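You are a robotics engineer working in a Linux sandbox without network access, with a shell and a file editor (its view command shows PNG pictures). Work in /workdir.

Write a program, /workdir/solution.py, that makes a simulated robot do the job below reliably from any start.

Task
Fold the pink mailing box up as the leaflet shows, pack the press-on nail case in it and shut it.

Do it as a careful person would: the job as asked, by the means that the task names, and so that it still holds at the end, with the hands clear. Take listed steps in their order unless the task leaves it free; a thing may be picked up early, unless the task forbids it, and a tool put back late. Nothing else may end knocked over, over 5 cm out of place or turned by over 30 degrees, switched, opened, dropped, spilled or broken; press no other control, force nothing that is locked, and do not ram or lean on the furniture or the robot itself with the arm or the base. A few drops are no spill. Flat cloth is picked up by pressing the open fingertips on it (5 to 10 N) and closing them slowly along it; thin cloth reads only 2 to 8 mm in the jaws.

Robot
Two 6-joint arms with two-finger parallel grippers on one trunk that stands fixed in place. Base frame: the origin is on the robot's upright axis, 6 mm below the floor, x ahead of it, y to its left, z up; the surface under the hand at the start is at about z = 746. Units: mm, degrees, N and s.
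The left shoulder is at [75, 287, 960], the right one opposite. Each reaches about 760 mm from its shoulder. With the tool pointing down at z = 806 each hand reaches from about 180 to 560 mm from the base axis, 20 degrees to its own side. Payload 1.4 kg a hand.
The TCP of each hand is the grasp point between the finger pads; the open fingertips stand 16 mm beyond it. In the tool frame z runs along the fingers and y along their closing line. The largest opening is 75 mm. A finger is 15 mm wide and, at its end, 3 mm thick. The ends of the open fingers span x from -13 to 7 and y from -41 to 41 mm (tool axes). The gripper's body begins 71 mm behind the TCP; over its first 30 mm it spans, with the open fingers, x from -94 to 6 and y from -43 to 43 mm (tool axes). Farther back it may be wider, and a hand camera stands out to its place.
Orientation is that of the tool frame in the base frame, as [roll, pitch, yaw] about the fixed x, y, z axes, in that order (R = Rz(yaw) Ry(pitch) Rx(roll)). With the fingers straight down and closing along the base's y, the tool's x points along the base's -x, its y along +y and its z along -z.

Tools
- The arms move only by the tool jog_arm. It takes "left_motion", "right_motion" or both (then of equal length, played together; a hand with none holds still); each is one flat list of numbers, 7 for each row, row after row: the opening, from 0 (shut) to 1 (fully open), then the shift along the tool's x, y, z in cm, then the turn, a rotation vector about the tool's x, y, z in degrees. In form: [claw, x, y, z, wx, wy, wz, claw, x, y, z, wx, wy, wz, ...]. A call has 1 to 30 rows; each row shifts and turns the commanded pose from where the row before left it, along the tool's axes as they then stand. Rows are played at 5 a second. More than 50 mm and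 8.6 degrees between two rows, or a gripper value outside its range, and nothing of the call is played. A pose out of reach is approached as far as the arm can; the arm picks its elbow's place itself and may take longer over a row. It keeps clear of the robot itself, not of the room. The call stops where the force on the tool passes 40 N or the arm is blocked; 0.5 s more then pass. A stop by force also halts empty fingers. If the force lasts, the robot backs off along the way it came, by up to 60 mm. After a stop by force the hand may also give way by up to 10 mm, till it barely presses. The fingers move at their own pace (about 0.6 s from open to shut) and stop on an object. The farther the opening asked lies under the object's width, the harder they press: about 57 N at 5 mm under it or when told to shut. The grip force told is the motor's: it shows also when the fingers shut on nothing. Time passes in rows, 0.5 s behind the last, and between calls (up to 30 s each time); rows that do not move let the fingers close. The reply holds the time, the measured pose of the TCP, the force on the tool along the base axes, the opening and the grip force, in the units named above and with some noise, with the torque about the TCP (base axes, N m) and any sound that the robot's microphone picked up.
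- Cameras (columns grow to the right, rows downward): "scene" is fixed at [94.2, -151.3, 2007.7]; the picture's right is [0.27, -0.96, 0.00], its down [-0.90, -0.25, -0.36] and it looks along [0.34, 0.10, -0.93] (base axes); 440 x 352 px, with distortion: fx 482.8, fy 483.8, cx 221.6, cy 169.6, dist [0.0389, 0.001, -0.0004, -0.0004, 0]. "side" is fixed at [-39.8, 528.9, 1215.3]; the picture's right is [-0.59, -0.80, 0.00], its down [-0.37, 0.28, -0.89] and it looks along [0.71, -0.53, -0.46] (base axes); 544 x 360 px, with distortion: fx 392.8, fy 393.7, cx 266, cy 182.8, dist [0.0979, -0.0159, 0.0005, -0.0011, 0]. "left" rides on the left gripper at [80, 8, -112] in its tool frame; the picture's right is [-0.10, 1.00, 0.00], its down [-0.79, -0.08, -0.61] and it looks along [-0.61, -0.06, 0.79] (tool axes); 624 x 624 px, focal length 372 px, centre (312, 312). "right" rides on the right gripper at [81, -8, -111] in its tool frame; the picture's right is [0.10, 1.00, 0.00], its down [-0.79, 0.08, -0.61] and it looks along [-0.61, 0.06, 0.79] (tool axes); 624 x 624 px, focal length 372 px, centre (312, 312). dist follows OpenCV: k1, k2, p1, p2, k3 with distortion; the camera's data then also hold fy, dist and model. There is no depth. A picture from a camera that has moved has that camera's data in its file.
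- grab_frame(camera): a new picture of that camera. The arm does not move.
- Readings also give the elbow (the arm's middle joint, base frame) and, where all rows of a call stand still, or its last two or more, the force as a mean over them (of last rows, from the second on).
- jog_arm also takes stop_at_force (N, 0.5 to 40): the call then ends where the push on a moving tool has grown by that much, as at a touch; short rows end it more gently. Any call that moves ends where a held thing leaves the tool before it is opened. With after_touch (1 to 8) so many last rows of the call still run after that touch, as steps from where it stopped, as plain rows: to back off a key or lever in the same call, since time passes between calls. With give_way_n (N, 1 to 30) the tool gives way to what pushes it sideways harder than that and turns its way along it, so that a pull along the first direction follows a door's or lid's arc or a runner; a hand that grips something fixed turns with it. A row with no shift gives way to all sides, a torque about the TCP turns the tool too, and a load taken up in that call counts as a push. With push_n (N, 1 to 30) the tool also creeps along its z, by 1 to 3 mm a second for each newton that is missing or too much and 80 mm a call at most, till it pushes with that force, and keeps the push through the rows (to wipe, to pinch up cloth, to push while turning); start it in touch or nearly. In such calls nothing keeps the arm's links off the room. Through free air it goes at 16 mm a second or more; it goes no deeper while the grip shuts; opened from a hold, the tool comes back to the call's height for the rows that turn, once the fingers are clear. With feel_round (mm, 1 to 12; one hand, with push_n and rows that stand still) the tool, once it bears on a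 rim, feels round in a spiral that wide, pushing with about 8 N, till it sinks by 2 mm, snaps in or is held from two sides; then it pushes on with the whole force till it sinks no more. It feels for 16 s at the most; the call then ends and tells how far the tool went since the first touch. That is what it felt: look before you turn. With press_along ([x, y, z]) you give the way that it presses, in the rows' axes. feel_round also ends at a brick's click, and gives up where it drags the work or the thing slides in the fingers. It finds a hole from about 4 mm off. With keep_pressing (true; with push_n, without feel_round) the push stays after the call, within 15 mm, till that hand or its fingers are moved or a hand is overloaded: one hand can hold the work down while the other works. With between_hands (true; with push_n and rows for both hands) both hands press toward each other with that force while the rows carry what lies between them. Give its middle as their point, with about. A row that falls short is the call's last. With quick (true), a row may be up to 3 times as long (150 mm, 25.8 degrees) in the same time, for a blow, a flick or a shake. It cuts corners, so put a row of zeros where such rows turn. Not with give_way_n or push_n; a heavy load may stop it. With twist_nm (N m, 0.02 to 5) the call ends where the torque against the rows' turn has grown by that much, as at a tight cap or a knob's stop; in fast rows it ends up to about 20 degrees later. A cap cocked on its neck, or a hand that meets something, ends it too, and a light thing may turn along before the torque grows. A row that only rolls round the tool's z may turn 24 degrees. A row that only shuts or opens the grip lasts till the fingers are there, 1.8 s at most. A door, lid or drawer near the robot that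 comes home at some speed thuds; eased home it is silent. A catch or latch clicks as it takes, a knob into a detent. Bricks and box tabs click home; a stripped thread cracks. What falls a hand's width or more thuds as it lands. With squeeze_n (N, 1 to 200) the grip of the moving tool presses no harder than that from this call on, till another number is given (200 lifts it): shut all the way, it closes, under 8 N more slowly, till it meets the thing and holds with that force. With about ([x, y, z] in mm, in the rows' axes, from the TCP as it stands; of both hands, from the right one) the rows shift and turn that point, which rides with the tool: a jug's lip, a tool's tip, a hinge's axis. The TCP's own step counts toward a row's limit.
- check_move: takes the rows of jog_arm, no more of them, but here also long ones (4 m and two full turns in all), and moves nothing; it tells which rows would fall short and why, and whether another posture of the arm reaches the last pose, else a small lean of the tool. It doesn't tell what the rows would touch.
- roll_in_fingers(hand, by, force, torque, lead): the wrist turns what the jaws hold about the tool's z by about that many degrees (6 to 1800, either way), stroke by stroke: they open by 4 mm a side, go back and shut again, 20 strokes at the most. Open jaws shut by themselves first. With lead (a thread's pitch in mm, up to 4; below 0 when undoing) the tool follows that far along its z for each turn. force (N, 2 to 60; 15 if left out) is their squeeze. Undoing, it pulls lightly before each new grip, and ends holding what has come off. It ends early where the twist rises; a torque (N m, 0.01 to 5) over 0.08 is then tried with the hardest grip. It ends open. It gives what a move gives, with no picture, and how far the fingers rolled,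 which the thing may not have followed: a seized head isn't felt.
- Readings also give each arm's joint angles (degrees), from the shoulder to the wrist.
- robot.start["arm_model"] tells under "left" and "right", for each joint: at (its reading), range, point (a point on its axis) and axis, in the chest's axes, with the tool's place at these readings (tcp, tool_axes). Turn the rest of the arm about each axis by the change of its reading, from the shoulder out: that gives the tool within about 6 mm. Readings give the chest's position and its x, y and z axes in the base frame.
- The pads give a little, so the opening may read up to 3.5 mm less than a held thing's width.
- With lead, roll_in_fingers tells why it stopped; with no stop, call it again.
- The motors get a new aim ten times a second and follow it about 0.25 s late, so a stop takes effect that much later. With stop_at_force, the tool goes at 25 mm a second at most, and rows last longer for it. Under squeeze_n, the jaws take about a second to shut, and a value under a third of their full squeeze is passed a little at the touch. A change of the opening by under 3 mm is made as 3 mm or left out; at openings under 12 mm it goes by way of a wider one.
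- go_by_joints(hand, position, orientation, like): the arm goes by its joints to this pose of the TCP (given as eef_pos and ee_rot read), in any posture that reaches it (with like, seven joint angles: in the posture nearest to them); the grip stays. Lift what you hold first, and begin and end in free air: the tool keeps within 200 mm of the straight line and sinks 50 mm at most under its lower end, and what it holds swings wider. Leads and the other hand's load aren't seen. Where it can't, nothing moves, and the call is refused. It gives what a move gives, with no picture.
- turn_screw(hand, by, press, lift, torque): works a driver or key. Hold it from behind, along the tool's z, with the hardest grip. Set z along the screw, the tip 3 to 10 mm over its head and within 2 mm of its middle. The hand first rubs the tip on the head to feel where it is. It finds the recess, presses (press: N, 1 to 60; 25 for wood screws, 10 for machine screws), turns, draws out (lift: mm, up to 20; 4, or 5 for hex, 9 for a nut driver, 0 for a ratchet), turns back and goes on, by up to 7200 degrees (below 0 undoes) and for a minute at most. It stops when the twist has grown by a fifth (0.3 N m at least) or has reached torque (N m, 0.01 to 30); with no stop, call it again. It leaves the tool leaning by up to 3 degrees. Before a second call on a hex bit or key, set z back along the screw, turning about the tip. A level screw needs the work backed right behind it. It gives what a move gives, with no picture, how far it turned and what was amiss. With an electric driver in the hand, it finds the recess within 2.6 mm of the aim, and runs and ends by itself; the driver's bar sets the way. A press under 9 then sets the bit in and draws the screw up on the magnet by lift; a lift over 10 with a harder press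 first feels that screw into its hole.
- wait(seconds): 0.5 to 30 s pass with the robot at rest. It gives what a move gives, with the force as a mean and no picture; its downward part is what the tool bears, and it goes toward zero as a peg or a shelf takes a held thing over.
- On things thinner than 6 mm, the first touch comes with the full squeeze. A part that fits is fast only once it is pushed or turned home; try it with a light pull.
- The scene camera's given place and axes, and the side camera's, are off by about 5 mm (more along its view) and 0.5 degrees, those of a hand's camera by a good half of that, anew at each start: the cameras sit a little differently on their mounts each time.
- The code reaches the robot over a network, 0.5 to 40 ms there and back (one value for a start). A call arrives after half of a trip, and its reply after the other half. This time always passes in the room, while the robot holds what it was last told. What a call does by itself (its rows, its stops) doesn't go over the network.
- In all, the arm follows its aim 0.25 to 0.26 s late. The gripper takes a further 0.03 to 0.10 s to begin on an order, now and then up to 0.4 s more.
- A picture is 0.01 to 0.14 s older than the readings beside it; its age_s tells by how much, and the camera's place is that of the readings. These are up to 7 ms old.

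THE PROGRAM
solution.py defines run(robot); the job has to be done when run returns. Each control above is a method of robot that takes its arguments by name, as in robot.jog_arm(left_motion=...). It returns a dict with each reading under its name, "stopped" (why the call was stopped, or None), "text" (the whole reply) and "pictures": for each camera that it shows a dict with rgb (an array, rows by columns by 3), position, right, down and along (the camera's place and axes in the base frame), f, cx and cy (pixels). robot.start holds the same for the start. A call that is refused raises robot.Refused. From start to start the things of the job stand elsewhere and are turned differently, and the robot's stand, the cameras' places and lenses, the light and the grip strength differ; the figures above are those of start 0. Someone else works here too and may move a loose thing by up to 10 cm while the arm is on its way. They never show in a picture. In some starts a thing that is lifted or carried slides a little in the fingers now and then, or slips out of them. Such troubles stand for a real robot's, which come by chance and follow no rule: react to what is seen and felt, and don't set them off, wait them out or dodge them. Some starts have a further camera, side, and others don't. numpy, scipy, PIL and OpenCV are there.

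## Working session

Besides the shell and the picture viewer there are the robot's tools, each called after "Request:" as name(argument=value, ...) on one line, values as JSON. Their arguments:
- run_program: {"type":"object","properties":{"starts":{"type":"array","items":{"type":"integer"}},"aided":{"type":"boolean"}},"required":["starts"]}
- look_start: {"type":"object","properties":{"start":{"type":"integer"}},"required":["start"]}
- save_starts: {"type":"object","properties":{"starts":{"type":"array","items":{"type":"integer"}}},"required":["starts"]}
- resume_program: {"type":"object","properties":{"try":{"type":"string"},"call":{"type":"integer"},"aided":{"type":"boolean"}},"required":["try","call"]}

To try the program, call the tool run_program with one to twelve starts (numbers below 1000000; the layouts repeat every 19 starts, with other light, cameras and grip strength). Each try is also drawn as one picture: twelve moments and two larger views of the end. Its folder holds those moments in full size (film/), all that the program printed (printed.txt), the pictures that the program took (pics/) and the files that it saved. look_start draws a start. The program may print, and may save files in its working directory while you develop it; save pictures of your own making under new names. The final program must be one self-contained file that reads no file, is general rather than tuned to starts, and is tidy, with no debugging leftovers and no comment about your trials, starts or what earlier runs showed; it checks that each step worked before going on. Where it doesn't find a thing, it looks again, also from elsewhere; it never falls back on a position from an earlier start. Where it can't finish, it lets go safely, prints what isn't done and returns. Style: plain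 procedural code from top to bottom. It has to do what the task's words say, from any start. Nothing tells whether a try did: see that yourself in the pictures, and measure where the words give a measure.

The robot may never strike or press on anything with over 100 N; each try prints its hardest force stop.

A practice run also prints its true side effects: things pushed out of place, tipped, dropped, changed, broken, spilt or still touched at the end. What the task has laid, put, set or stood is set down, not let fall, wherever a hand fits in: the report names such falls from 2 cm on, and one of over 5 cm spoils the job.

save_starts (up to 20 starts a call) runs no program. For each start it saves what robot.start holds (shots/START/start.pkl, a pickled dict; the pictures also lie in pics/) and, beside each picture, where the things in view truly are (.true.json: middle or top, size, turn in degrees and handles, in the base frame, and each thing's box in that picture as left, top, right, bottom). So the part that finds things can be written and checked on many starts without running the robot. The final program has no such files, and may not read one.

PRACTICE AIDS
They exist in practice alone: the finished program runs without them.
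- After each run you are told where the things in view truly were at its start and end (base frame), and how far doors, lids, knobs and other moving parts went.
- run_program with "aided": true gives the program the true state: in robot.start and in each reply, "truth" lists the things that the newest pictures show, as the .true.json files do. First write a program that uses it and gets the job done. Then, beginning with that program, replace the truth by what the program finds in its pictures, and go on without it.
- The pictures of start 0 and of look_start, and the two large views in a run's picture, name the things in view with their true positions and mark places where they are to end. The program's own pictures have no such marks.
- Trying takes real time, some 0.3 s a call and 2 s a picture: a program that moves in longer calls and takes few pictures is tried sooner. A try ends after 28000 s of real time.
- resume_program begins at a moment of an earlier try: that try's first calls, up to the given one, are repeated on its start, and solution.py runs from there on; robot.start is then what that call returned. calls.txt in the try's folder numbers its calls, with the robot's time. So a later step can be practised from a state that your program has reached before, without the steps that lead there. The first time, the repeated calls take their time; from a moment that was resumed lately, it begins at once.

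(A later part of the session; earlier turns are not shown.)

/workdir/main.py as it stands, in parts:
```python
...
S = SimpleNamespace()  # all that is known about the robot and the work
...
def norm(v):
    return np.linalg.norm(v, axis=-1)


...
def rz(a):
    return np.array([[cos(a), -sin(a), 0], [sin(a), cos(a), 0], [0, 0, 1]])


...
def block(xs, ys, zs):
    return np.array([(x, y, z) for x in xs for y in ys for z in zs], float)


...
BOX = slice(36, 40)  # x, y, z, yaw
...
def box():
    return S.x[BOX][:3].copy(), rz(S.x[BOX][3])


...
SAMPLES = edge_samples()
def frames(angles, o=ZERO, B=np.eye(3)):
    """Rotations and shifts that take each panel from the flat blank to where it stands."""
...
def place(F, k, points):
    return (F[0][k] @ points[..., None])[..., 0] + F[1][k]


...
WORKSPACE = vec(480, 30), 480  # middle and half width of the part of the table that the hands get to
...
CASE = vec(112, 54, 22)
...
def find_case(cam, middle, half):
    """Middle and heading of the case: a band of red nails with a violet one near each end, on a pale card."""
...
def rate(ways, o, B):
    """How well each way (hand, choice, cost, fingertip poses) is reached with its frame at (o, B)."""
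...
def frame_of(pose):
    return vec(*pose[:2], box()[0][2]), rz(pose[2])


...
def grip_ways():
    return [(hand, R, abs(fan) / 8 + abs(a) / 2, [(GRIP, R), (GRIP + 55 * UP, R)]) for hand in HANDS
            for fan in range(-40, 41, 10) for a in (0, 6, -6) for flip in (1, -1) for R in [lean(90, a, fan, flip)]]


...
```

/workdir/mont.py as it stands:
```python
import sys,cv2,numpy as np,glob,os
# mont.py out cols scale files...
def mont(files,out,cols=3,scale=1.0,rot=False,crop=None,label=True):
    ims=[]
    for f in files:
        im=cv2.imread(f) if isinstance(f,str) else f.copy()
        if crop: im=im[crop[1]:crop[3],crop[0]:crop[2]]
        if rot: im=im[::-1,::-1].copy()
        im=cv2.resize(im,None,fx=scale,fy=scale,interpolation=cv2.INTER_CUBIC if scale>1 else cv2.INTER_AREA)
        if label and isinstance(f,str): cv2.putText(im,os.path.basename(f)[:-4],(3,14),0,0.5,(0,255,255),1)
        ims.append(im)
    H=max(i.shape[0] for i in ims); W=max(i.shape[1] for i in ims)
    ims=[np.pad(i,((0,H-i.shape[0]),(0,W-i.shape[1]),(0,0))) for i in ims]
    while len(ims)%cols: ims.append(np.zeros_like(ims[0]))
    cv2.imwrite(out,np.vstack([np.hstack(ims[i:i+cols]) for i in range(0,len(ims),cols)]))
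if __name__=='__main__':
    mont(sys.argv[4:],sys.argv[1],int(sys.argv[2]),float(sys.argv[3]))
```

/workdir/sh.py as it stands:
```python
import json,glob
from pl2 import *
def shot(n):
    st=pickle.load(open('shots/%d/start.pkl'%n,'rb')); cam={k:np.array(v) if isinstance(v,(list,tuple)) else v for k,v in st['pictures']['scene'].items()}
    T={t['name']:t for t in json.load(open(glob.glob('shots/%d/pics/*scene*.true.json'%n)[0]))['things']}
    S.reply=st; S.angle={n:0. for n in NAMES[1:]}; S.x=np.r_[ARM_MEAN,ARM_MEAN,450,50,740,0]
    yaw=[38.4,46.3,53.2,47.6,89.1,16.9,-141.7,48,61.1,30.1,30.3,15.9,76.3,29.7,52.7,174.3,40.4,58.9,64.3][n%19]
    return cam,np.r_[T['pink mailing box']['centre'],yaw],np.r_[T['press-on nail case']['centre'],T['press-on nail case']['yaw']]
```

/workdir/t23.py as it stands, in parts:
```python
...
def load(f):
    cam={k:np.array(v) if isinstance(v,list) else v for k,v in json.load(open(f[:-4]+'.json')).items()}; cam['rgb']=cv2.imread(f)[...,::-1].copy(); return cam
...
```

View /workdir/runs/122_start118/film.png

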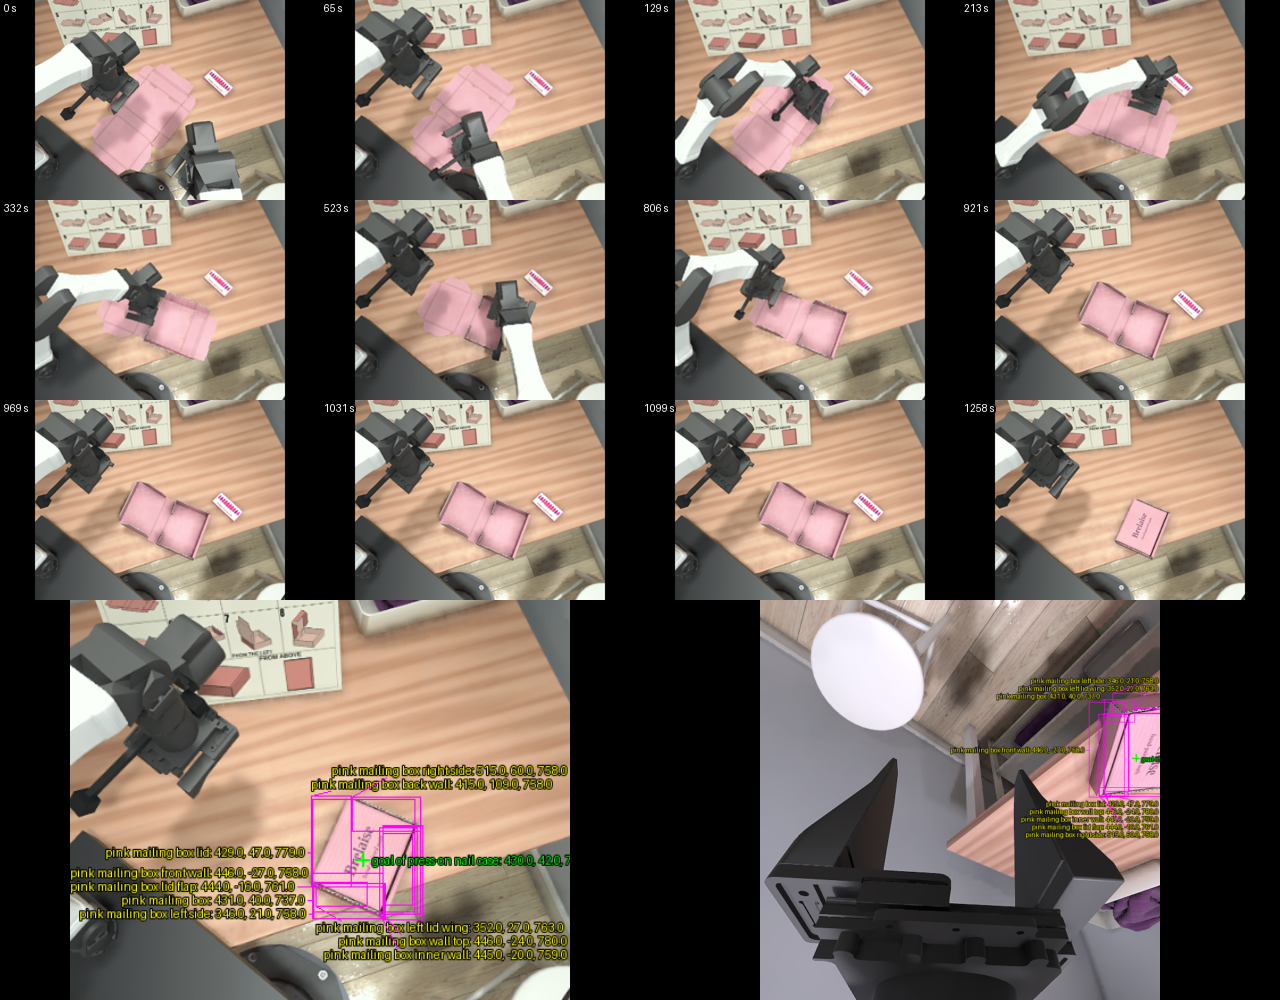

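```bash
cd /workdir && ls runs/122_start118/pics | grep png | tr '\n' ' ' && cat src/d_move.py src/e_shift.py
```

```text
000_left.png 000_right.png 000_scene.png 000_side.png 005_scene.png 007_left.png 010_left.png 012_left.png 016_left.png 020_left.png 023_left.png 027_right.png 030_right.png 032_right.png 036_right.png 039_right.png 041_scene.png 043_left.png 056_left.png 069_left.png 079_left.png 087_left.png 090_left.png 095_left.png 097_left.png 112_left.png 115_left.png 129_left.png 138_left.png 146_left.png 160_left.png 163_right.png 168_left.png 172_left.png 174_left.png 179_left.png 184_left.png 189_right.png 193_right.png 195_right.png 200_right.png 204_left.png 215_left.png 224_left.png 226_left.png 230_right.png 245_left.png 262_right.png 265_left.png 269_left.png 271_left.png 275_left.png 278_left.png 289_left.png 300_left.png 308_left.png 323_left.png 332_left.png 340_left.png 347_left.png 361_left.png 363_left.png 367_left.png 369_left.png 383_left.png 391_left.png 400_left.png 413_left.png 416_left.png 427_left.png 435_left.png 443_left.png 445_left.png 447_right.png 457_left.png 461_scene.png 463_left.png 468_scene.png 470_right.png 473_scene.png 475_right.png 478_scene.png 479_scene.png 481_right.png 483_scene.png 485_right.png 488_scene.png 490_right.png 493_scene.png 495_right.png 498_scene.png 499_scene.png 501_right.png 503_scene.png 505_right.png 508_scene.png 510_right.png 513_scene.png 515_right.png 518_scene.png 519_scene.png 521_right.png 523_scene.png 525_right.png 529_right.png 531_left.png 533_right.png 546_right.png 548_right.png 550_right.png 560_right.png 563_right.png 566_right.png 569_right.png 572_right.png 575_right.png 578_right.png 581_right.png 584_right.png 587_right.png 590_right.png 593_right.png 596_right.png 606_right.png 611_right.png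 619_right.png 

# ---------------------------------------------------------------- moving
# Moves are queued as joint positions.  S.q is where the joints are meant to come to rest; the aim
# that is sent lies beyond it, by the joints' stiction and by their give under the wanted force.

def drop_moves():
    for hand in HANDS:
        S.q[hand], S.heading[hand], S.force[hand], S.strain[hand] = joints(hand), 0, ZERO, 0
        S.last[hand], S.queue = (S.q[hand], S.opening[hand]), []


def reset_aims():
    """Make each arm's aim its present pose, so that the next rows start from a known one."""
    for hand in HANDS:
        S.aim[hand] = read_pose(hand)
        try:
            S.reply = S.robot.go_by_joints(hand=hand, position=S.reply[hand + '_eef_pos'],
                                           orientation=S.reply[hand + '_ee_rot'], like=S.reply[hand + '_joint angles'])
        except S.robot.Refused:
            pass


def between(a, b, point, count):
    """Poses from a to b along which a point of the tool goes straight."""
    start, end, turn = a[0] + a[1] @ point, b[0] + b[1] @ point, turn_of(a[1].T @ b[1])
    turned = [(t, a[1] @ rotation(turn * t)) for t in np.arange(1, count + 1) / count]
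    return [(start + (end - start) * t - R @ point, R) for t, R in turned]


def rows_needed(a, b, point, mm, deg):
    return int(max(norm(b[0] - a[0] + (b[1] - a[1]) @ point) / mm, norm(turn_of(a[1].T @ b[1])) / deg)) + 1


def play(hand, squeeze=None):
    """Send the queued rows.  Card that springs from the fingers ends a call, but not the move."""
    queued, S.queue = S.queue, []
    options = {'squeeze_n': squeeze} if squeeze else {}
    while queued:
        rows, sent = [], []
        while queued and len(rows) < 30:
            (p0, R0), pose = S.aim[hand], chain(hand, queued[0][0])[:2]
            count = rows_needed(S.aim[hand], pose, ZERO, 48, 8.3)
            S.aim[hand] = p, R = between(S.aim[hand], pose, ZERO, count)[0]
            rows.append([np.clip(queued[0][1] / 75, 0, 1), *(R0.T @ (p - p0) / 10), *turn_of(R0.T @ R)])
            sent.append(queued)
            queued = queued[count == 1:]
        S.reply = S.robot.jog_arm(**{hand + '_motion': np.ravel(rows).tolist()}, **options)
        S.clicked = S.clicked or 'click' in str(S.reply.get('heard'))
        trouble = S.reply['stopped'] or ''.join(S.reply[key] for key in S.reply if 'out of reach' in key)
        if trouble:
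            reset_aims()
            sprung = re.search(r'row (\d+).*left the tool', trouble)
            print('  stop', S.robot.n, trouble)  #dev
            if not sprung or S.carrier:
                drop_moves()
                raise Balked(f'{hand} hand, {trouble}')
            S.queue = [S.last[OTHER[hand]]]
            play(OTHER[hand])
            queued = sent[int(sprung[1]) - 1]


def queue(hand, q, force=ZERO, point=TIP, strain=0):
    p, R, points, axes = chain(hand, q)
    S.heading[hand] = np.clip(S.heading[hand] + (q - S.q[hand]) / .15, -1, 1)
    S.q[hand], S.force[hand], S.strain[hand] = q, force, strain
    give = np.degrees(np.cross(axes, (p + R @ point - points) / 1000) @ force / STIFFNESS)
    S.last[hand] = (q + STICTION * S.heading[hand] + give + strain).clip(LOW, HIGH), S.opening[hand]
    S.queue.append(S.last[hand])


def path(hand, p=None, R=None, opening=None, force=ZERO, point=TIP, mm=30, deg=7, rows=None, wait=0, strain=0):
    """Queue a straight move of a point of the tool; p, R and force are in the box frame."""
    (o, B), start, still = box(), true_pose(hand, S.q[hand]), p is None and R is None
    R = start[1] if R is None else B @ R
    end = (start[0] + start[1] @ point if p is None else o + B @ p) - R @ point, R
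    if opening is not None:
        S.opening[hand] = opening
    poses = between(start, end, point, rows or rows_needed(start, end, point, mm, deg))
    force_before, strain_before = S.force[hand], S.strain[hand]
    for i, pose in enumerate(poses + poses[-1:] * wait):
        q = S.q[hand] if still else solve(hand, *pose)[0].clip(LOW, HIGH)
        if solve(hand, *pose)[1] < 0 and i == len(poses) - 1: print('  unreachable', S.robot.n, hand[0], '%.0f' % solve(hand, *pose)[1])  #dev
        t = min(1, (i + 1) / len(poses))
        queue(hand, q, (1 - t) * force_before + t * B @ force, point, (1 - t) * strain_before + t * strain)


def go(hand, *args, squeeze=None, **options):
    path(hand, *args, **options)
    return play(hand, squeeze)


def at(hand, point=TIP):
    """Where a point of the tool is now, in the box frame."""
    (o, B), (p, R) = box(), true_pose(hand, joints(hand))
    return B.T @ (p + R @ point - o)


def land(hand, p, force, point=TIP):
    """Come down gently on a surface and then press on it."""
    path(hand, p + 2 * UP, point=point, mm=12, wait=2)
    path(hand, p - UP, force=force / 7, point=point, rows=3)
    go(hand, p - UP, force=force, point=point, rows=5)


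def steer(hand, p, R, point=TIP):
    """A short move against springy card: each joint's strain grows with what it fell short last time."""
    strain = S.strain[hand] + .7 * (S.q[hand] - joints(hand))
    go(hand, p, R, point=point, rows=3, strain=strain.clip(-MOST_STRAIN, MOST_STRAIN))


def swing(*stations):
    """Joint positions, row by row, from the first station through the others."""
    return [q for a, b in zip(stations, stations[1:]) for q in np.linspace(a, b, int(np.abs(b - a).max() / 6) + 2)[1:]]


def column(hand, q):
    """Joint positions from q straight up to the travelling height."""
    steps = [q]
    while len(steps) < 14:
        p, R = true_pose(hand, steps[-1])
        if (p + R @ TIP - box()[0])[2] > S.height:
            break
        q, margin = solve(hand, p + 25 * UP, R)
        steps.append(q if margin > 2 else steps[-1] - [0, 4, 0, 0, 0, 0])
    return steps


def room(hand, q):
    """The least gap between this arm and the other one, their plate or what leans back behind the card."""
    other, (normal, offset) = OTHER[hand], S.edges[1]
    middles, radii = arm = balls(hand, q, S.opening[hand])
    behind = middles[:, :2] @ normal - offset + .35 * (middles[:, 2] - box()[0][2]) - radii
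    return min(clearance(arm, balls(other, joints(other), width(other))), off_plate(*arm) + 8, behind.min())


def posture(hand, p, R, point=TIP):
    o, B = box()
    return solve(hand, o + B @ (p - R @ point), B @ R)


def travel(hand, p, R, opening, point=TIP):
    """Go over the top to a pose in the box frame, by a detour to the side if the other arm is in the way."""
    up, down = column(hand, S.q[hand]), column(hand, posture(hand, p, R, point)[0].clip(LOW, HIGH))[::-1]
    for q in up[1:]:
        queue(hand, q)
    S.opening[hand] = opening
    routes = [swing(up[-1], up[-1] - aside, down[0] - aside, down[0]) for aside in np.outer((0, 10, 20), np.eye(6)[0])]
    for q in max(routes, key=lambda route: min(25, *(room(hand, q) for q in route))) + swing(*down):
        queue(hand, q)
    play(hand, 30)


def hover(hand, p, R, opening, point=TIP):
    """Go to a pose over the box and check from there where the box is."""
    travel(hand, p, R, opening, point)
    need(look(hand), 'the box is not where it was')
    if norm(at(hand, point) - p) > 12:
        go(hand, p, R, point=point)
        need(look(hand), 'the box is not where it was')


def park(hand):
    if np.abs(S.q[hand] - PARKED).max() > 3:
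        for q in swing(*column(hand, S.q[hand]), PARKED):
            queue(hand, q)
        play(hand)


def rate(ways, o, B):
    """How well each way (hand, choice, cost, fingertip poses) is reached with its frame at (o, B)."""
    scores = []
    for hand, _, cost, poses in ways:
        P, Rs = np.array([p - R @ TIP for p, R in poses]), np.array([R for _, R in poses])
        margin = solve(hand, o[..., None, :] + P @ np.swapaxes(B, -1, -2), B[..., None, :, :] @ Rs)[1].min(-1)
        scores.append(np.minimum(margin, 12) + margin / 20 + 3 * np.minimum(margin - 3, 0) - cost)
    return np.array(scores)


def best_way(ways):
    """The hand and choice that are best for reach and leave room to the other arm."""
    tight = [min(15, *(room(hand, posture(hand, *pose)[0]) for pose in poses)) - 15 for hand, _, _, poses in ways]
    scores = rate(ways, *box()) + np.array(tight) / 2
    if scores.max() < 7: print('  low score %.0f (%.0f)' % (scores.max(), tight[scores.argmax()]))  #dev
    return ways[scores.argmax()][:2]


def lone_way(ways):
    """The best way for a job of one hand; the other one is put aside."""
    hand = ways[rate(ways, *box()).argmax()][0]
    park(OTHER[hand])
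    return best_way([way for way in ways if way[0] == hand])


# ---------------------------------------------------------------- finding and shifting the work

MIDDLE = vec(0, 56, 0)  # of the flat blank
OUTLINE = whole([(64, -163), (127, -115), (127, 110), (116, 220), (65, 275)])
OVER_TRAY, OVER_LID = 120, 210  # travelling heights
FRONT_VIEW = vec(-45, -110, 105), lean(-90, -55, 10)


def frame_of(pose):
    return vec(*pose[:2], box()[0][2]), rz(pose[2])


def seen_from_box(pose, p, R=DOWN):
    """A tool pose that is given in the frame of a thing at (x, y, yaw), in the box frame."""
    (o, B), (origin, axes) = box(), frame_of(pose)
    return B.T @ (origin + axes @ p - o), B.T @ axes @ R


def views(hand, targets, count):
    """Poses, as unlike each other as may be, from which a hand's camera looks down on the targets."""
    poses = [(target - R @ vec(0, 0, 88), R) for target in targets
             for R in (rz(yaw) @ ry(tilt) @ rx(fan) @ DOWN
                       for yaw in range(0, 360, 30) for tilt in (-20, 15) for fan in (-25, 0, 25))]
    poses = [(p, R, q) for p, R in poses for q, margin in [posture(hand, p, R)]
             if margin > 8 and all(room(hand, above) > 25 for above in column(hand, q))]
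    chosen = sorted(poses, key=lambda pose: norm((pose[2] - PARKED)[4:]) + 60 * pose[1][2, 0])[:1]
    while poses and len(chosen) < count:
        chosen.append(max(poses, key=lambda pose: min(norm((pose[2] - q) * [1, 1, 1, 1, 1, .5]) for _, _, q in chosen)))
    return [pose[:2] for pose in chosen]


def pictures_of_table():
    """The scene camera's picture with the arms aside, then the hand cameras' from here and there."""
    for hand in HANDS:
        park(hand)
    yield picture('scene')
    for hand in (RIGHT, LEFT):
        for x, y in ((380, 250), (520, 250), (500, 60), (350, 60)):
            p, R = seen_from_box((x, y * SIDE[hand], 0), 200 * UP, stick(180, (x - 420) / 6))
            if room(hand, posture(hand, p, R)[0]) > 25:
                travel(hand, p, R, 75)
                yield picture(hand)
        park(hand)


def locate_box():
    """Find the box afresh: first from afar, then from near."""
    for cam in pictures_of_table():
        if find_box(cam):
            if S.edges is NO_EDGES:
                S.edges = find_edges(cam)
            lid_up = S.height == OVER_LID
            hand = RIGHT if lid_up or box()[0][1] < 0 else LEFT
            park(OTHER[hand])
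            for p, R in [FRONT_VIEW] if lid_up else views(hand, [ZERO, MIDDLE, 2 * MIDDLE], 2):
                travel(hand, p, R, 75)
                if look(hand):
                    return True
    return False


def survey(hand):
    """Look the blank over from several sides, which shows the arm's errors."""
    if S.looks[hand] >= 5:
        return True
    park(OTHER[hand])
    seen = []
    for p, R in views(hand, block([0], (-60, 60, 160), [0]), 5):
        travel(hand, p, R, 75)
        seen.append(look(hand))
    return sum(seen) >= len(seen) - 1


def fitted(pose, support, extent):
    """The pose, shifted a little if need be to keep `support` on the table and `extent` off what stands behind."""
    shifts = block(range(-40, 41, 4), range(-80, 81, 4), [0])
    cost = ((shifts / [30, 70, 1]) ** 2).sum(1)
    for (normal, offset), points in zip(S.edges, (support, extent)):
        gap = (pose + shifts)[:, :2] @ normal + (np.array(points) @ rz(pose[2])[:2, :2].T @ normal).min() - offset
        cost += ((30 - gap).clip(0) / 15) ** 2
    return pose + shifts[cost.argmin()]
```

```bash
cd /workdir && cat dev.py lid.py peek.py && cat src/z_run.py && grep -n "def longest_way" -A22 src/*.py && ls runs | grep -E "start(2|4|7|21|23|26|40|42|45|59|78|80|83|97|99|102)$"
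```

```text
import os,sys,pickle,numpy as np,cv2
os.system('sh /workdir/build.sh') if 0 else None
import main
from main import *
np.set_printoptions(precision=1,suppress=True,linewidth=200)
TRUE={'front':'front wall','top':'wall top','inner':'inner wall','back':'back wall','lid':'lid','flap':'lid flap'}
for n,w in (('L','left'),('R','right')): TRUE.update({'side'+n:w+' side','fear'+n:w+' front ear','bear'+n:w+' back ear','wing'+n:w+' lid wing'})
class Spy:
    def __init__(s,robot): s.r=robot; s.n=0; s.T={}; s.log=[]; s.Refused=robot.Refused; s.start=robot.start; s.note(robot.start)
    def note(s,r):
        for t in r.get('truth',[]): s.T[t['name'].replace('pink mailing box ','')]=t
    def __getattr__(s,k):
        def call(**kw):
            s.n+=1; r=getattr(s.r,k)(**kw); s.note(r)
            if k!='grab_frame': s.log.append({'n':s.n,**{k:v for k,v in r.items() if k!='pictures'}})
            for key in r:
                if 'sound' in key or 'hear' in key or 'micro' in key: print('  SOUND',s.n,key,r[key])
            return r
        return call
class Dev:
    s=''; verbose=0; keep=1; troubles=0; patience=3
    def s2(d,t,h=RIGHT): s2('  '+t,h)
    def s4(d,t): s4('  '+str(t))
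    def case_error(d):
        c=S.robot.T.get('press-on nail case')
        return np.r_[S.case[:2]-c['centre'][:2],wrap(S.case[2]-c['yaw'],180)] if c else ''
    def angles(d): return {n:S.robot.T[t]['now'] if t in S.robot.T else 0 for n,t in TRUE.items()}
    def truebox(d):
        T=S.robot.T
        if not T: return np.zeros(4)
        p=vec(*T['back wall']['pivot'])-T['front wall']['pivot']; return np.r_[vec(*T['pink mailing box']['centre'])-1.5*UP,atan2(p[1],p[0])-90]
    def add(d,t): d.s+=' '+t
    def flush(d,t): print(t,d.s); d.s=''
    def state(d,*tag):
        print(*tag,'#%d'%S.robot.n,d.truebox().round(),'est',(S.x[BOX]-d.truebox()).round(),' '.join('%s=%.0f(%.0f)'%(n,a,S.angle[n]) for n,a in d.angles().items() if max(abs(a),abs(S.angle[n]))>2.5))
    def looked(d,hand,cam,hidden,f):
        im=cam['rgb'][...,::-1].copy(); n=S.robot.n
        if d.keep: pickle.dump(dict(hand=hand,cam={k:v for k,v in cam.items() if k!='rgb'},true=d.angles(),S=snapshot(),reply={k:v for k,v in S.reply.items() if k!='pictures'}),open('look%03d.pkl'%n,'wb'))
        if f:
            o,B=box()
            for u in expected_edges(cam,frames({**S.angle,**f.angles},o+f.x[:3],rotation(f.x[3:6])@B),hidden)[2]: cv2.circle(im,tuple(((u-.5)*4).round().astype(int)),4,(0,255,0),-1,cv2.LINE_AA,2)
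        cv2.imwrite('look%03d.jpg'%n,im[::-1,::-1] if hand in HANDS else im)
        if not f: print('  look',n,'none')
        elif d.verbose or f.share<.62 or f.count<45: print('  look',n,hand[0],'%.2f %d'%(f.share,f.count),f.x[:6])
def snapshot(): return {k:v for k,v in S.__dict__.items() if k not in('robot','reply','dev')}
def mark(name,loud=0): pickle.dump((S.robot.n,S.robot.T,snapshot()),open(name+'.pkl','wb')); (S.dev.state('MARK',name) if loud else print('  MARK',name,S.robot.n))
def save(): pickle.dump(S.robot.log,open('log.pkl','wb')); open('dev.txt','w').write('\n'.join(LOG)+'\n')
Dev.mark=staticmethod(mark)
def begin(robot,state=None):
    S.dev=Dev(); spy=Spy(robot)
    if not state: return set_up(spy)
    S.robot=spy; S.reply=robot.start
    S.edges,S.carrier,S.packed,S.clicked,S.guesses,S.doubts,S.looks=NO_EDGES,None,False,False,[{}],[{}],dict.fromkeys(HANDS,9)
    S.robot.n,T,d=pickle.load(open('/workdir/runs/'+state+'.pkl','rb')); S.__dict__.update(d); S.robot.T={**T,**S.robot.T}
    if 'strain' not in d: S.strain=dict.fromkeys(HANDS,0)
    if 'last' not in d: S.last={h:(S.q[h],S.opening[h]) for h in HANDS}
def todo(a=0,b=99,patience=3):
    import traceback
    S.dev.patience=patience
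    try:
        for i,st in enumerate(main.steps()):
            if a<=i<b: attempt(*st); mark('s%d'%i); S.dev.state('  done',st[0])
    except Exception as e:
        if not isinstance(e,SystemError): loud(traceback.format_exc()[-700:])
    save()
import builtins
LOG=[]
def loud(*a): builtins.print(*a); LOG.append(' '.join(map(str,a)))
def quiet(*a):
    t=' '.join(map(str,a)); LOG.append(t)
    if not t.startswith('  '): builtins.print(t[:200])
main.print=quiet
def s2(tag,hand=RIGHT):
    A=S.dev.angles(); print(tag,'w%.0f'%width(hand),'F',S.force[hand].dot(box()[1]).round(),'| %.0f %.0f %.0f | s %.0f %.0f e %.0f %.0f'%tuple(A[n] for n in ('front','top','inner','sideL','sideR','fearL','fearR')),S.dev.truebox()[[0,1,3]].round())
def s4(tag):
    A=S.dev.angles(); print(tag,'| b %.0f l %.0f f %.0f w %.0f %.0f e %.0f %.0f s %.0f %.0f t %.0f'%tuple(A[n] for n in ('back','lid','flap','wingL','wingR','bearL','bearR','sideL','sideR','top')),S.dev.truebox().round())
print=quiet

_play=main.play
def trace(names,every=2,hands=HANDS,zmax=60):
    def play(hand,squeeze=None):
        Q=S.queue
        if hand not in hands or min(S_z(hand,q) for q,_ in Q)>zmax: return _play(hand,squeeze)
        for i in range(0,len(Q),every):
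            S.queue=Q[i:i+every]; _play(hand,squeeze); A=S.dev.angles()
            print('    ',S.robot.n,hand[0],at(hand).round(),'w%.0f'%width(hand),' '.join('%.0f'%A[n] for n in names),'F',(box()[1].T@S.reply[hand+'_wrist_force']).round())
    main.play=play if names else _play
def S_z(hand,q):
    p,R=true_pose(hand,q); return (p+R@TIP-box()[0])[2]
def guard(f):
    def run(robot):
        import traceback
        try: f(robot)
        except Exception: loud(traceback.format_exc()[-500:])
        save()
    return run
def rejoin(robot,state):
    """take over at a moment of another try on the same start"""
    n,T,d=pickle.load(open('/workdir/runs/'+state+'.pkl','rb'))
    begin(robot,state); now=S.robot.T; S.robot.T=T; off=S.x[BOX]-S.dev.truebox(); S.robot.T=now
    for c in ('left','right','scene'): S.robot.grab_frame(camera=c)
    S.x[BOX]=S.dev.truebox()+off; S.angle.update(S.dev.angles())
    S.opening={h:(0 if S.reply[h+'_gripper_force']>15 else width(h)) for h in HANDS}
    reset_aims(); drop_moves()
def show(*keys,n=90):
    for l in list(LOG):
        if l.startswith('  ') and any(k in l for k in keys): builtins.print(' '.join(l.replace('. ',' ').replace('.]',']').split())[:n])
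import sys,glob; sys.path.insert(0,'/workdir')
from dev import *
@guard
def run(robot):
    t=robot.start['time_s']
    for r in open('/workdir/tmp/state.txt').read().split():
        n=pickle.load(open('/workdir/runs/%s.pkl'%r,'rb'))[0]
        L=[x for x in pickle.load(open('/workdir/runs/%s/log.pkl'%r.split('/')[0],'rb')) if x['n']<=n]
        if abs(L[-1]['time_s']-t)<.5: break
    begin(robot,r); k=int(r.split('/s')[1])+1; todo(k,k+1); let_go(); s4('end '+r)
import sys; sys.path.insert(0,'/workdir')
from dev import *
import dev
@guard
def run(robot):
    dev.reset_aims=lambda:0
    rejoin(robot,open('/workdir/tmp/state.txt').read().strip())
    try: S.robot.grab_frame(camera='side')
    except Exception: pass
    builtins.print(' '.join('%s=%.0f'%x for x in S.dev.angles().items()),S.dev.truebox())
    for h in HANDS: builtins.print(h,at(h,vec(0,-width(h)/2,16)),at(h,vec(0,width(h)/2,16)),width(h),(box()[1].T@S.reply[h+'_wrist_force']).round(),joints(h).round())


# ---------------------------------------------------------------- the job

def set_up(robot):
    S.robot, S.reply = robot, robot.start
    S.x = np.r_[ARM_MEAN, ARM_MEAN, HOME[:2], 740, HOME[2]]
    S.cov = np.diag(np.r_[ARM_SPREAD, ARM_SPREAD, 0, 0, 8, 0] ** 2)
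    S.angle, S.guesses, S.looks = dict.fromkeys(NAMES[1:], 0.), [{}], dict.fromkeys(HANDS, 0)
    S.shifts, S.opening = {hand: [] for hand in HANDS}, dict.fromkeys(HANDS, 75)
    S.aim, S.last, S.q, S.heading, S.force, S.strain = {}, {}, {}, {}, {}, {}
    S.edges, S.height, S.cargo, S.carrier, S.packed, S.clicked = NO_EDGES, OVER_TRAY, [], None, False, False
    S.missed = []
    reset_aims()
    drop_moves()


def let_go():
    """Ease off, open the fingers and take both hands away."""
    S.queue = []
    for hand in sorted(HANDS, key=lambda hand: norm(S.force[hand])) * 2:
        try:
            if S.carrier == hand and width(hand) > 20:
                go(hand, at(hand) * [1, 1, 0] + GRIP, mm=10)
            S.carrier = None if S.carrier == hand else S.carrier
            if at(hand)[2] < 70:
                go(hand, at(hand), opening=min(75, width(hand) + 25), rows=4, wait=2, squeeze=30)
            park(hand)
        except Balked as trouble:
            print('While letting go:', trouble)


def attempt(title, place, step, *args):
    """Do a step with the box at its place.  If it fails, let go, find the box again and do it anew."""
    S.doubts = [{}]
    for count in range(6):
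        try:
            if count and step is not locate_box:
                S.guesses = S.guesses if S.guesses[0] else S.doubts
                need(locate_box(), 'the box is nowhere to be seen')
            if place:
                bring_box(*place)
            need(step(*args), 'it does not look done')
            return
        except Balked as trouble:
            print(f'Trouble with {title}: {trouble}')
            S.dev.state('  trouble')  #dev
            S.dev.troubles += 1  #dev
            if S.dev.troubles > S.dev.patience: raise SystemError('stop')  #dev
            let_go()
    raise Balked(title)


def steps():
    """Title, place (pose, points that bear load, points that need room), function and its arguments."""
    tray = HOME, [(-86, 0), (-30, -95)]
    inner = HOME, [(-15, -125)]
    return [('finding the blank', None, locate_box),
            ('the left hand\'s survey', None, survey, LEFT),
            ('the right hand\'s survey', None, survey, RIGHT),
            ('making room', None, clear_the_table),
            ('the left hand\'s survey', tray, survey, LEFT),
            ('the right hand\'s survey', tray, survey, RIGHT),
            ('the left side', tray, fold, 'sideL', 77, 163),
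            ('the right side', tray, fold, 'sideR', 77, 163),
            ('the back ears', tray, fold_ears, 1),
            ('the front ears', tray, fold_ears, -1),
            ('the inner wall\'s crease', inner, fold, 'inner', 28, 110),
            ('the front wall', tray, fold_front),
            ('the left wing', LID_PLACE, fold, 'wingL', 88, 178),
            ('the right wing', LID_PLACE, fold, 'wingR', 88, 178),
            ('the lid\'s flap', LID_PLACE, fold, 'flap', 45, 115),
            ('raising the lid', LID_PLACE, raise_lid),
            ('packing the case', LID_PLACE, pack_case),
            ('shutting the lid', None, shut_lid)]


def run(robot):
    set_up(robot)
    remaining = steps()
    try:
        while remaining:
            attempt(*remaining[0])
            remaining.pop(0)
        let_go()
    except Balked:
        print('Not done:', ', '.join(step[0] for step in remaining))
src/f_fold.py:109:def longest_way(ways, stations):
src/f_fold.py-110-    """The hand and choice that follow a thing through most of these poses, and through how many."""
src/f_fold.py-111-    scores = np.minimum.accumulate(rate(ways, *map(np.array, zip(*map(frame_of, stations)))), 1)
src/f_fold.py-112-    best = ((scores > -2).sum(1) + scores.clip(-2).mean(1) / 20 + scores[:, 0] / 1000).argmax()
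src/f_fold.py-113-    return *ways[best][:2], (scores[best] > -2).sum()
src/f_fold.py-114-
src/f_fold.py-115-
src/f_fold.py-116-def handle_ways(angles):
src/f_fold.py-117-    """Pinches by which the box can be drawn along: on the raised flaps, or on the front wall once the lid is up."""
src/f_fold.py-118-    handles = []
src/f_fold.py-119-    for name, ((x, y), out, _) in FLAPS.items():
src/f_fold.py-120-        if angles.get(name, 0) > 35 and name != 'inner':
src/f_fold.py-121-            p, a = on_panel(name, (x + 17 * cos(out), y + 17 * sin(out), CARD / 2), **angles), angles[name] - 91
src/f_fold.py-122-            handles += [(p, out, tilt, (tilt - a) / 5 + 5 * (y > 0)) for tilt in (a, max(-1, a))]
src/f_fold.py-123-    if S.angle['back'] > 15:
src/f_fold.py-124-        handles = [(vec(0, -65.5, 22), -90, 0, 0)]
src/f_fold.py-125-    return [(hand, (p, R), cost + abs(fan) / 6, [(p, R)]) for p, out, a, cost in handles
src/f_fold.py-126-            for hand in HANDS for fan in FANS for flip in (1, -1) for R in [lean(out, a, fan, flip)]]
src/f_fold.py-127-
src/f_fold.py-128-
src/f_fold.py-129-def raise_handle():
src/f_fold.py-130-    """Fold up the flap that is best reached where the blank lies; a side, if it can be."""
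src/f_fold.py-131-    def merit(name):
011_start4
012_start4
013_start4
014_start4
018_start7
019_start7
089_start2
090_start2
092_start2
092_start4
092_start7
095_start40
095_start42
095_start45
096_start42
096_start45
097_start45
098_start45
100_start45
101_start45
102_start45
103_start59
104_start78
104_start80
104_start83
106_start78
110_start102
110_start97
110_start99
121_start2
```

```bash
cd /workdir && python3 mont.py tmp/m.png 4 0.8 $(for n in 461 468 473 478 483 488 493 498 503 508 513 518 523; do echo runs/122_start118/pics/${n}_scene.png; done) runs/122_start118/pics/519_scene.png && ls runs/122_start121/pics | grep scene.png | tr '\n' ' '
```

```text
000_scene.png 006_scene.png 045_scene.png 441_scene.png 448_scene.png 455_scene.png 462_scene.png 463_scene.png 467_scene.png 474_scene.png 481_scene.png 488_scene.png 489_scene.png 493_scene.png 500_scene.png 507_scene.png 514_scene.png 515_scene.png 519_scene.png 526_scene.png 533_scene.png 
```

View /workdir/tmp/m.png

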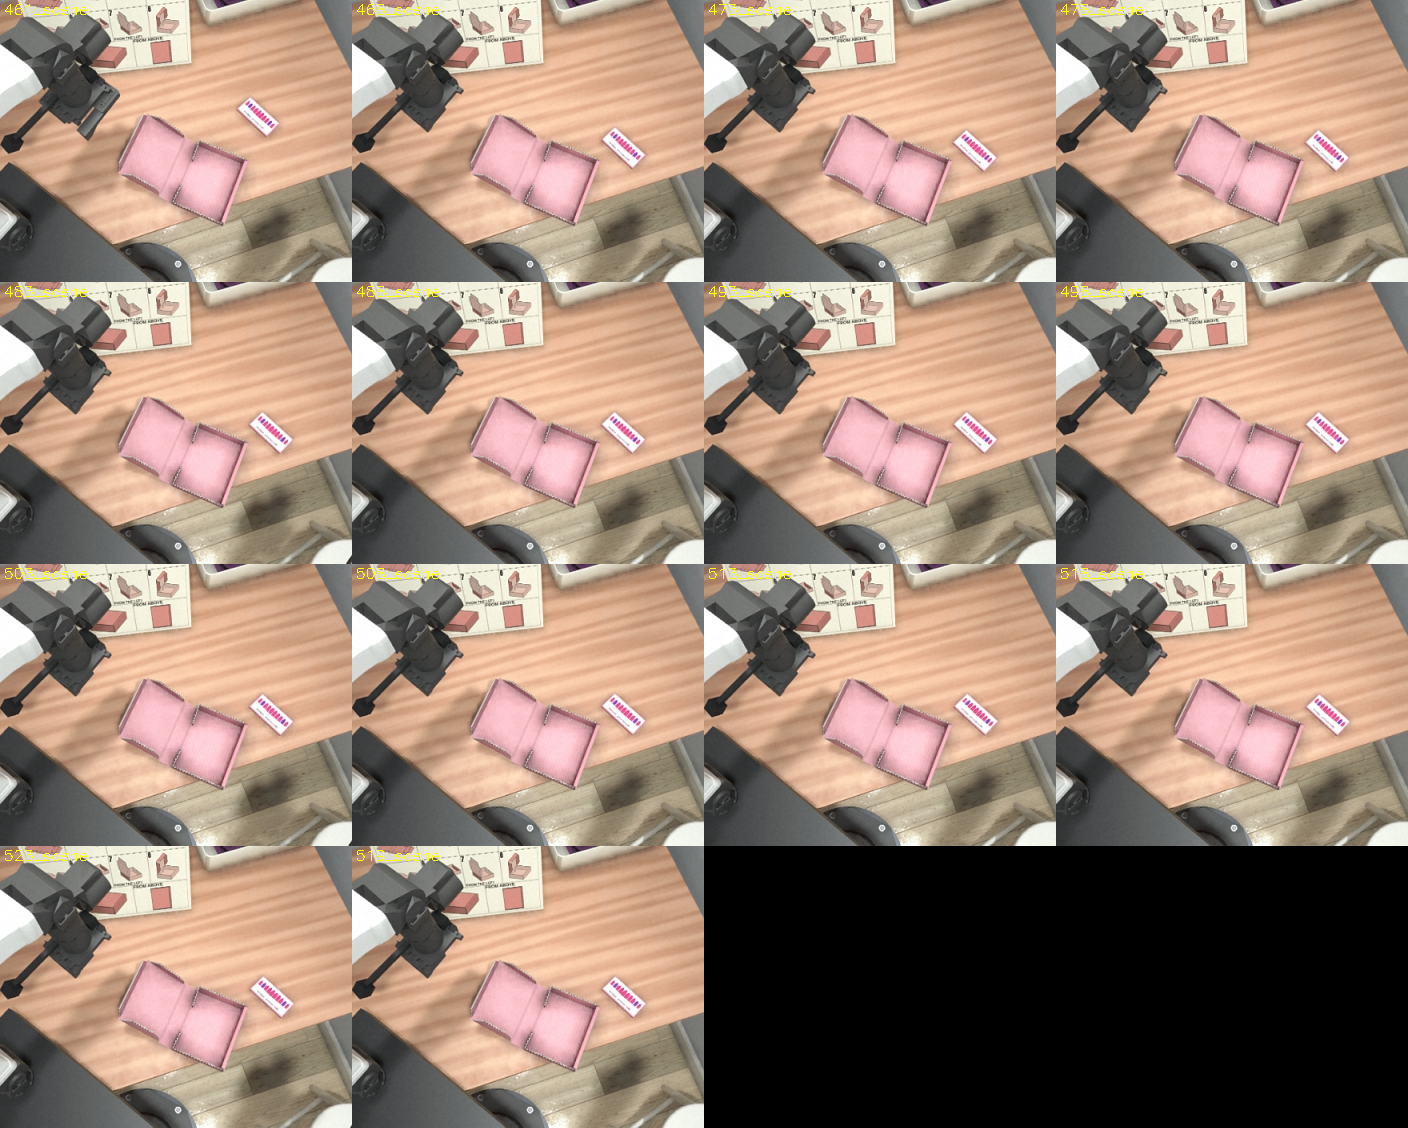

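```bash
cd /workdir && for r in 121_start2 110_start102 110_start97 110_start99 104_start80 104_start83; do echo $r; ls runs/$r | grep -E "^s1[45]" | tr '\n' ' '; grep -E "shift case|  case |packed" runs/$r/dev.txt 2>/dev/null; done; ls -d runs/*/s15.pkl | tr '\n' ' '
```

```text
121_start2
s14.pkl s15.pkl   shift case [675.2 -41.4 261. ] [595.2 -61.4 741.3] right 8 [-0.3  0.6 -0.7]
  case r 1.03 [ 3.1 15.8  5. ] [-1.7 10.4  5. ]
  case r 0.92 [2. 4. 4.] [ 0.3 14.4  9. ]
  case r 1.11 [3.4 7.5 0. ] [-1.6  3.8 -1. ]
  packed 1.01 [5.9 6.9 0. ] [ 2.5  8.2 -3. ]
110_start102
110_start97
110_start99
104_start80
104_start83
runs/075_start9/s15.pkl runs/077_start9/s15.pkl runs/078_start9/s15.pkl runs/079_start9/s15.pkl runs/080_start9/s15.pkl runs/081_start9/s15.pkl runs/082_start9/s15.pkl runs/083_start9/s15.pkl runs/084_start9/s15.pkl runs/085_start9/s15.pkl runs/086_start9/s15.pkl runs/087_start9/s15.pkl runs/088_start9/s15.pkl runs/089_start1/s15.pkl runs/089_start6/s15.pkl runs/089_start8/s15.pkl runs/092_start15/s15.pkl runs/092_start16/s15.pkl runs/092_start18/s15.pkl runs/092_start2/s15.pkl runs/092_start3/s15.pkl runs/092_start4/s15.pkl runs/092_start5/s15.pkl runs/092_start7/s15.pkl runs/093_start10/s15.pkl runs/093_start12/s15.pkl runs/093_start13/s15.pkl runs/093_start14/s15.pkl runs/093_start17/s15.pkl runs/093_start34/s15.pkl runs/093_start35/s15.pkl runs/093_start9/s15.pkl runs/094_start19/s15.pkl runs/094_start20/s15.pkl runs/094_start22/s15.pkl runs/094_start25/s15.pkl runs/094_start27/s15.pkl runs/094_start28/s15.pkl runs/094_start30/s15.pkl runs/094_start37/s15.pkl runs/096_start42/s15.pkl runs/096_start45/s15.pkl runs/096_start48/s15.pkl runs/096_start50/s15.pkl runs/096_start54/s15.pkl runs/103_start59/s15.pkl runs/103_start62/s15.pkl runs/103_start63/s15.pkl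 runs/103_start68/s15.pkl runs/103_start72/s15.pkl runs/106_start77/s15.pkl runs/106_start78/s15.pkl runs/106_start87/s15.pkl runs/106_start88/s15.pkl runs/106_start90/s15.pkl runs/112_start104/s15.pkl runs/112_start106/s15.pkl runs/112_start110/s15.pkl runs/121_start111/s15.pkl runs/121_start2/s15.pkl runs/121_start28/s15.pkl runs/121_start68/s15.pkl runs/121_start87/s15.pkl runs/121_start9/s15.pkl 
```

```bash
cd /workdir && cat t24.py; grep -n "def picture" -A22 src/*.py | head -60; grep -n "def find_case" -A32 src/c_find.py; grep -n "def find_edges" -A40 src/c_find.py; cat runs/122_start118/pics/468_scene.json
```

```text
from t23 import *
import sys
S.x[BOX][2]=738
ims=[]
for f in sys.argv[1:]:
    cam=load(f); k=find_case(cam,*WORKSPACE); print(f,'%.2f'%S.dev.score,k)
    im=cam['rgb'][...,::-1].copy()
    if k is not None:
        P=vec(*k[:2],751)+np.array([(-56,-27,0),(56,-27,0),(56,27,0),(-56,27,0)])@rz(k[2]).T
        cv2.polylines(im,[project(cam,P).astype(np.int32)],True,(0,255,0))
    ims.append(cv2.resize(im,(500,500)))
cv2.imwrite('tmp/a.png',np.hstack(ims))
src/b_see.py:140:def picture(name):
src/b_see.py-141-    """A new picture; a hand's camera is put where it truly is."""
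src/b_see.py-142-    shot = S.robot.grab_frame(camera=name)['pictures'][name]
src/b_see.py-143-    cam = {key: np.array(value) if isinstance(value, (list, tuple)) else value for key, value in shot.items()}
src/b_see.py-144-    if name in HANDS:
src/b_see.py-145-        p, R = read_pose(name)
src/b_see.py-146-        shifts = S.shifts[name]
src/b_see.py-147-        if width(name) > 40 and len(shifts) < 5:
src/b_see.py-148-            shift = camera_shift(cam, p, R, width(name))
src/b_see.py-149-            if shift is not None:
src/b_see.py-150-                shifts.append(shift)
src/b_see.py-151-        local = R.T @ (cam['position'] - p) + (np.median(shifts, 0) if shifts else 0)
src/b_see.py-152-        p, Q = true_pose(name, joints(name))
src/b_see.py-153-        mount = Q @ rotation(S.x[ARM[name]][CAMERA])
src/b_see.py-154-        cam['position'] = p + Q @ TIP + mount @ (local - TIP)
src/b_see.py-155-        for key in ('right', 'down', 'along'):
src/b_see.py-156-            cam[key] = mount @ R.T @ cam[key]
src/b_see.py-157-    return cam
src/b_see.py-158-
src/b_see.py-159-
src/b_see.py-160-def hand_hulls(hand):
src/b_see.py-161-    """Convex pieces of a hand, in the base frame."""
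src/b_see.py-162-    rings = (((-6, 6), 2.5, 16), ((-28, 6), 7, -8), ((-65, 6), 23, -46), ((-94, 7), 24, -52), ((-94, 7), 24, -71))
--
src/e_shift.py:34:def pictures_of_table():
src/e_shift.py-35-    """The scene camera's picture with the arms aside, then the hand cameras' from here and there."""
src/e_shift.py-36-    for hand in HANDS:
src/e_shift.py-37-        park(hand)
src/e_shift.py-38-    yield picture('scene')
src/e_shift.py-39-    for hand in (RIGHT, LEFT):
src/e_shift.py-40-        for x, y in ((380, 250), (520, 250), (500, 60), (350, 60)):
src/e_shift.py-41-            p, R = seen_from_box((x, y * SIDE[hand], 0), 200 * UP, stick(180, (x - 420) / 6))
src/e_shift.py-42-            if room(hand, posture(hand, p, R)[0]) > 25:
src/e_shift.py-43-                travel(hand, p, R, 75)
src/e_shift.py-44-                yield picture(hand)
src/e_shift.py-45-        park(hand)
src/e_shift.py-46-
src/e_shift.py-47-
src/e_shift.py-48-def locate_box():
src/e_shift.py-49-    """Find the box afresh: first from afar, then from near."""
src/e_shift.py-50-    for cam in pictures_of_table():
src/e_shift.py-51-        if find_box(cam):
src/e_shift.py-52-            if S.edges is NO_EDGES:
src/e_shift.py-53-                S.edges = find_edges(cam)
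src/e_shift.py-54-            lid_up = S.height == OVER_LID
src/e_shift.py-55-            hand = RIGHT if lid_up or box()[0][1] < 0 else LEFT
src/e_shift.py-56-            park(OTHER[hand])
50:def find_case(cam, middle, half):
51-    """Middle and heading of the case: a band of red nails with a violet one near each end, on a pale card."""
52-    P, colours, seen = top_view(cam, 13, middle, half, 2)
53-    layers, size = np.dstack([(colours @ PINK).clip(-.3, 1.2), colours @ WARM, colours @ VIOLET, seen]), len(P)
54-
55-    def best_at(yaw):
56-        turn = cv2.getRotationMatrix2D((size // 2, size // 2), float(yaw), 1)
57-        turned = cv2.blur(cv2.warpAffine(layers, turn, (size, size)), (3, 7))
58-        pink, warm, violet, shown = cv2.split(cv2.blur(turned, (15, 1)))
59-        most_violet = cv2.dilate(turned[..., 2], np.ones((1, 9)))
60-
61-        def part(layer, x, y):
62-            return np.roll(layer, (-y // 2, -x // 2), (0, 1))
63-
64-        band = {x: (part(pink, x, 2) + part(pink, x, 10)) / 2 + part(shown, x, 6) - 1 for x in (-32, 0, 32)}
65-        contrasts = [band[x] - part(pink, x, y) for x in band for y in (-14, 26)]
66-        contrasts += [band[x] - part(pink, 2 * x, 6) + .1 for x in (-32, 32)]
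67-        hues = [part(warm, x, -36) - part(warm, x, -16) + .2 for x in (-36, 36)]
68-        plain = np.maximum(part(violet, 0, 6), part(violet, 0, -14))
69-        hues += [part(most_violet, -36, 6) + part(most_violet, 36, 6) - 2 * plain - .1]
70-        contrasts += list(np.minimum(hues, .6))
71-        _, score, _, uv = cv2.minMaxLoc(np.minimum(2 * np.min(contrasts, 0), .4) + np.mean(contrasts, 0))
72-        return (score, *(P[0, 0, :2] + 2 * cv2.invertAffineTransform(turn) @ [*uv, 1]), yaw)
73-
74-    rough = max(map(best_at, range(0, 360, 10)))[-1]
75-    score, *pose = max(map(best_at, range(rough - 6, rough + 7)))
76-    S.dev.score = score  #dev
77-    blurred = cam['position'][2] - box()[0][2] > 600
78-    return vec(*pose) if score > (.6 if blurred else .74) else None
79-
80-
81-def find_edges(cam):
82-    """The table's front edge and the foot of what stands behind the card, as (inward normal, offset)."""
81:def find_edges(cam):
82-    """The table's front edge and the foot of what stands behind the card, as (inward normal, offset)."""
83-    P, colours, seen = top_view(cam, 0, HOME[:2], 420, 4)
84-    card = panel_hulls(frames(S.angle, *box()))
85-    corners = np.concatenate(card)[:, :2]
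86-    seen &= sample(covered(cam, card, 7), project(cam, P)) == 0
87-    seen &= cv2.erode(colours[..., 0], np.ones((5, 5))) > np.median(colours[seen][:, 0]) - .7
88-    seen &= P[..., 0] > PLATE_X + 68
89-    slopes = np.stack(np.gradient(np.dstack([colours @ WARM, colours @ PINK, colours.mean(-1)]), axis=(1, 0)), -1)[seen]
90-    slopes = slopes / np.maximum(norm(slopes), .08)[..., None]
91-
92-    def sharpest(headings, strength, inside):
93-        found = []
94-        for heading in headings:
95-            normal = vec(cos(heading), sin(heading))
96-            start = (inside @ normal).min() + 20
97-            row = ((start - P[seen][:, :2] @ normal) / 4).astype(int).clip(0, 90)
98-            sums = np.array([np.convolve(np.bincount(row, s, 91)[1:-1], (-1, -1, 0, 1, 2, 1, 0, -1, -1), 'same')
99-                             for s in (slopes @ normal).T])
100-            step = strength(sums.T)
101-            found.append((step.max(), heading, start - 4 * step.argmax() - 6))
102-        _, heading, offset = max(found)
103-        return heading, (vec(cos(heading), sin(heading)), offset)
104-
105-    heading, back = sharpest(range(115, 246), lambda sums: sums[:, 0], corners)
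106-    nearest = HOME[:2] + back[0] * (400 + back[1] - HOME[:2] @ back[0])
107-    return sharpest(range(heading - 202, heading - 157), norm, np.r_[corners, [nearest]])[1], back
{"position": [230.1, -11.8, 1710.8], "right": [0.6082, -0.7938, 0.0], "down": [-0.7534, -0.5773, -0.3149], "along": [0.25, 0.1915, -0.9491], "f": 462.8, "cx": 221.6, "cy": 169.6, "fy": 463.8, "dist": [0.0389, 0.001, -0.0004, -0.0004, 0], "model": "radial", "age_s": 0.06}
```

```bash
cd /workdir && sed -n 466,472p runs/122_start118/calls.txt | cut -c1-200; cat > t60.py <<'EOF'
from t23 import *
import pickle,sys
def parts(case):
    spots = frame_of(case)[0] + block(range(-200, 201, 10), range(-200, 201, 10), [0])
    card = place(frames(S.angle, *box()), SAMPLES[::5, 0].astype(int), SAMPLES[::5, 1:4] * [1, 1, 0])
    offsets = np.abs((card - spots[:, None]) @ rz(case[2]))[..., :2] - CASE[:2] / 2
    a=(25 - offsets.max(-1).min(-1)).clip(0)
    b=sum((min(offset + 80, case[:2] @ normal) - spots[:, :2] @ normal).clip(0) for normal,offset in S.edges)
    r=rate(grip_ways(), spots, rz(case[2])).max(0)
    c=(5-r).clip(0); lack=a+b+c; m=len(spots)//2
    k=(10 * cv2.blur(lack.reshape(41, 41), (5, 5)).ravel() + norm(spots[:, :2] - case[:2])).argmin()
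    print(case.round(),'here: card %.0f edge %.0f rate %.0f'%(a[m],b[m],r[m]),'| to',(spots[k,:2]-case[:2]),'card %.0f edge %.0f rate %.0f'%(a[k],b[k],r[k]),'| edge gap %.0f'%(case[:2]@S.edges[0][0]-S.edges[0][1]))
    return a,b,c,r
if __name__=='__main__':
  for st,run,ns in (('092_start4','122_start118',(461,468,473,478,483,493,508,523)),('092_start7','122_start121',(441,448,455,462,467,474,481,507,533))):
    n,T,d=pickle.load(open('runs/%s/s15.pkl'%st,'rb')); S.__dict__.update(d); print(S.x[BOX],S.edges)
    for n in ns:
        k=find_case(load('runs/%s/pics/%03d_scene.png'%(run,n)),*WORKSPACE); print(n,end=' '); a,b,c,r=parts(k)
    np.set_printoptions(linewidth=250)
    print((a+b+c).reshape(41,41)[14:27,12:29].round().astype(int))
    print((r).reshape(41,41)[14:27,12:29].round().astype(int))
EOF
python3 t60.py
```

```text
466 1093.5 s jog_arm
467 1098.9 s jog_arm
468 1098.9 s grab_frame
469 1099.4 s grab_frame
470 1103.8 s jog_arm
471 1103.8 s grab_frame
472 1107.4 s jog_arm
[416.   48.  736.1  15.3] ((array([0.6, 0.8]), np.float64(187.49836107340894)), (array([-0.7, -0.7]), np.float64(-680.4038538741568)))Traceback (most recent call last):
  File "/workdir/t60.py", line 18, in <module>
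    k=find_case(load('runs/%s/pics/%03d_scene.png'%(run,n)),*WORKSPACE); print(n,end=' '); a,b,c,r=parts(k)
                                                                         ~~~~~^^^^^^^^^^^
TypeError: quiet() got an unexpected keyword argument 'end'
```

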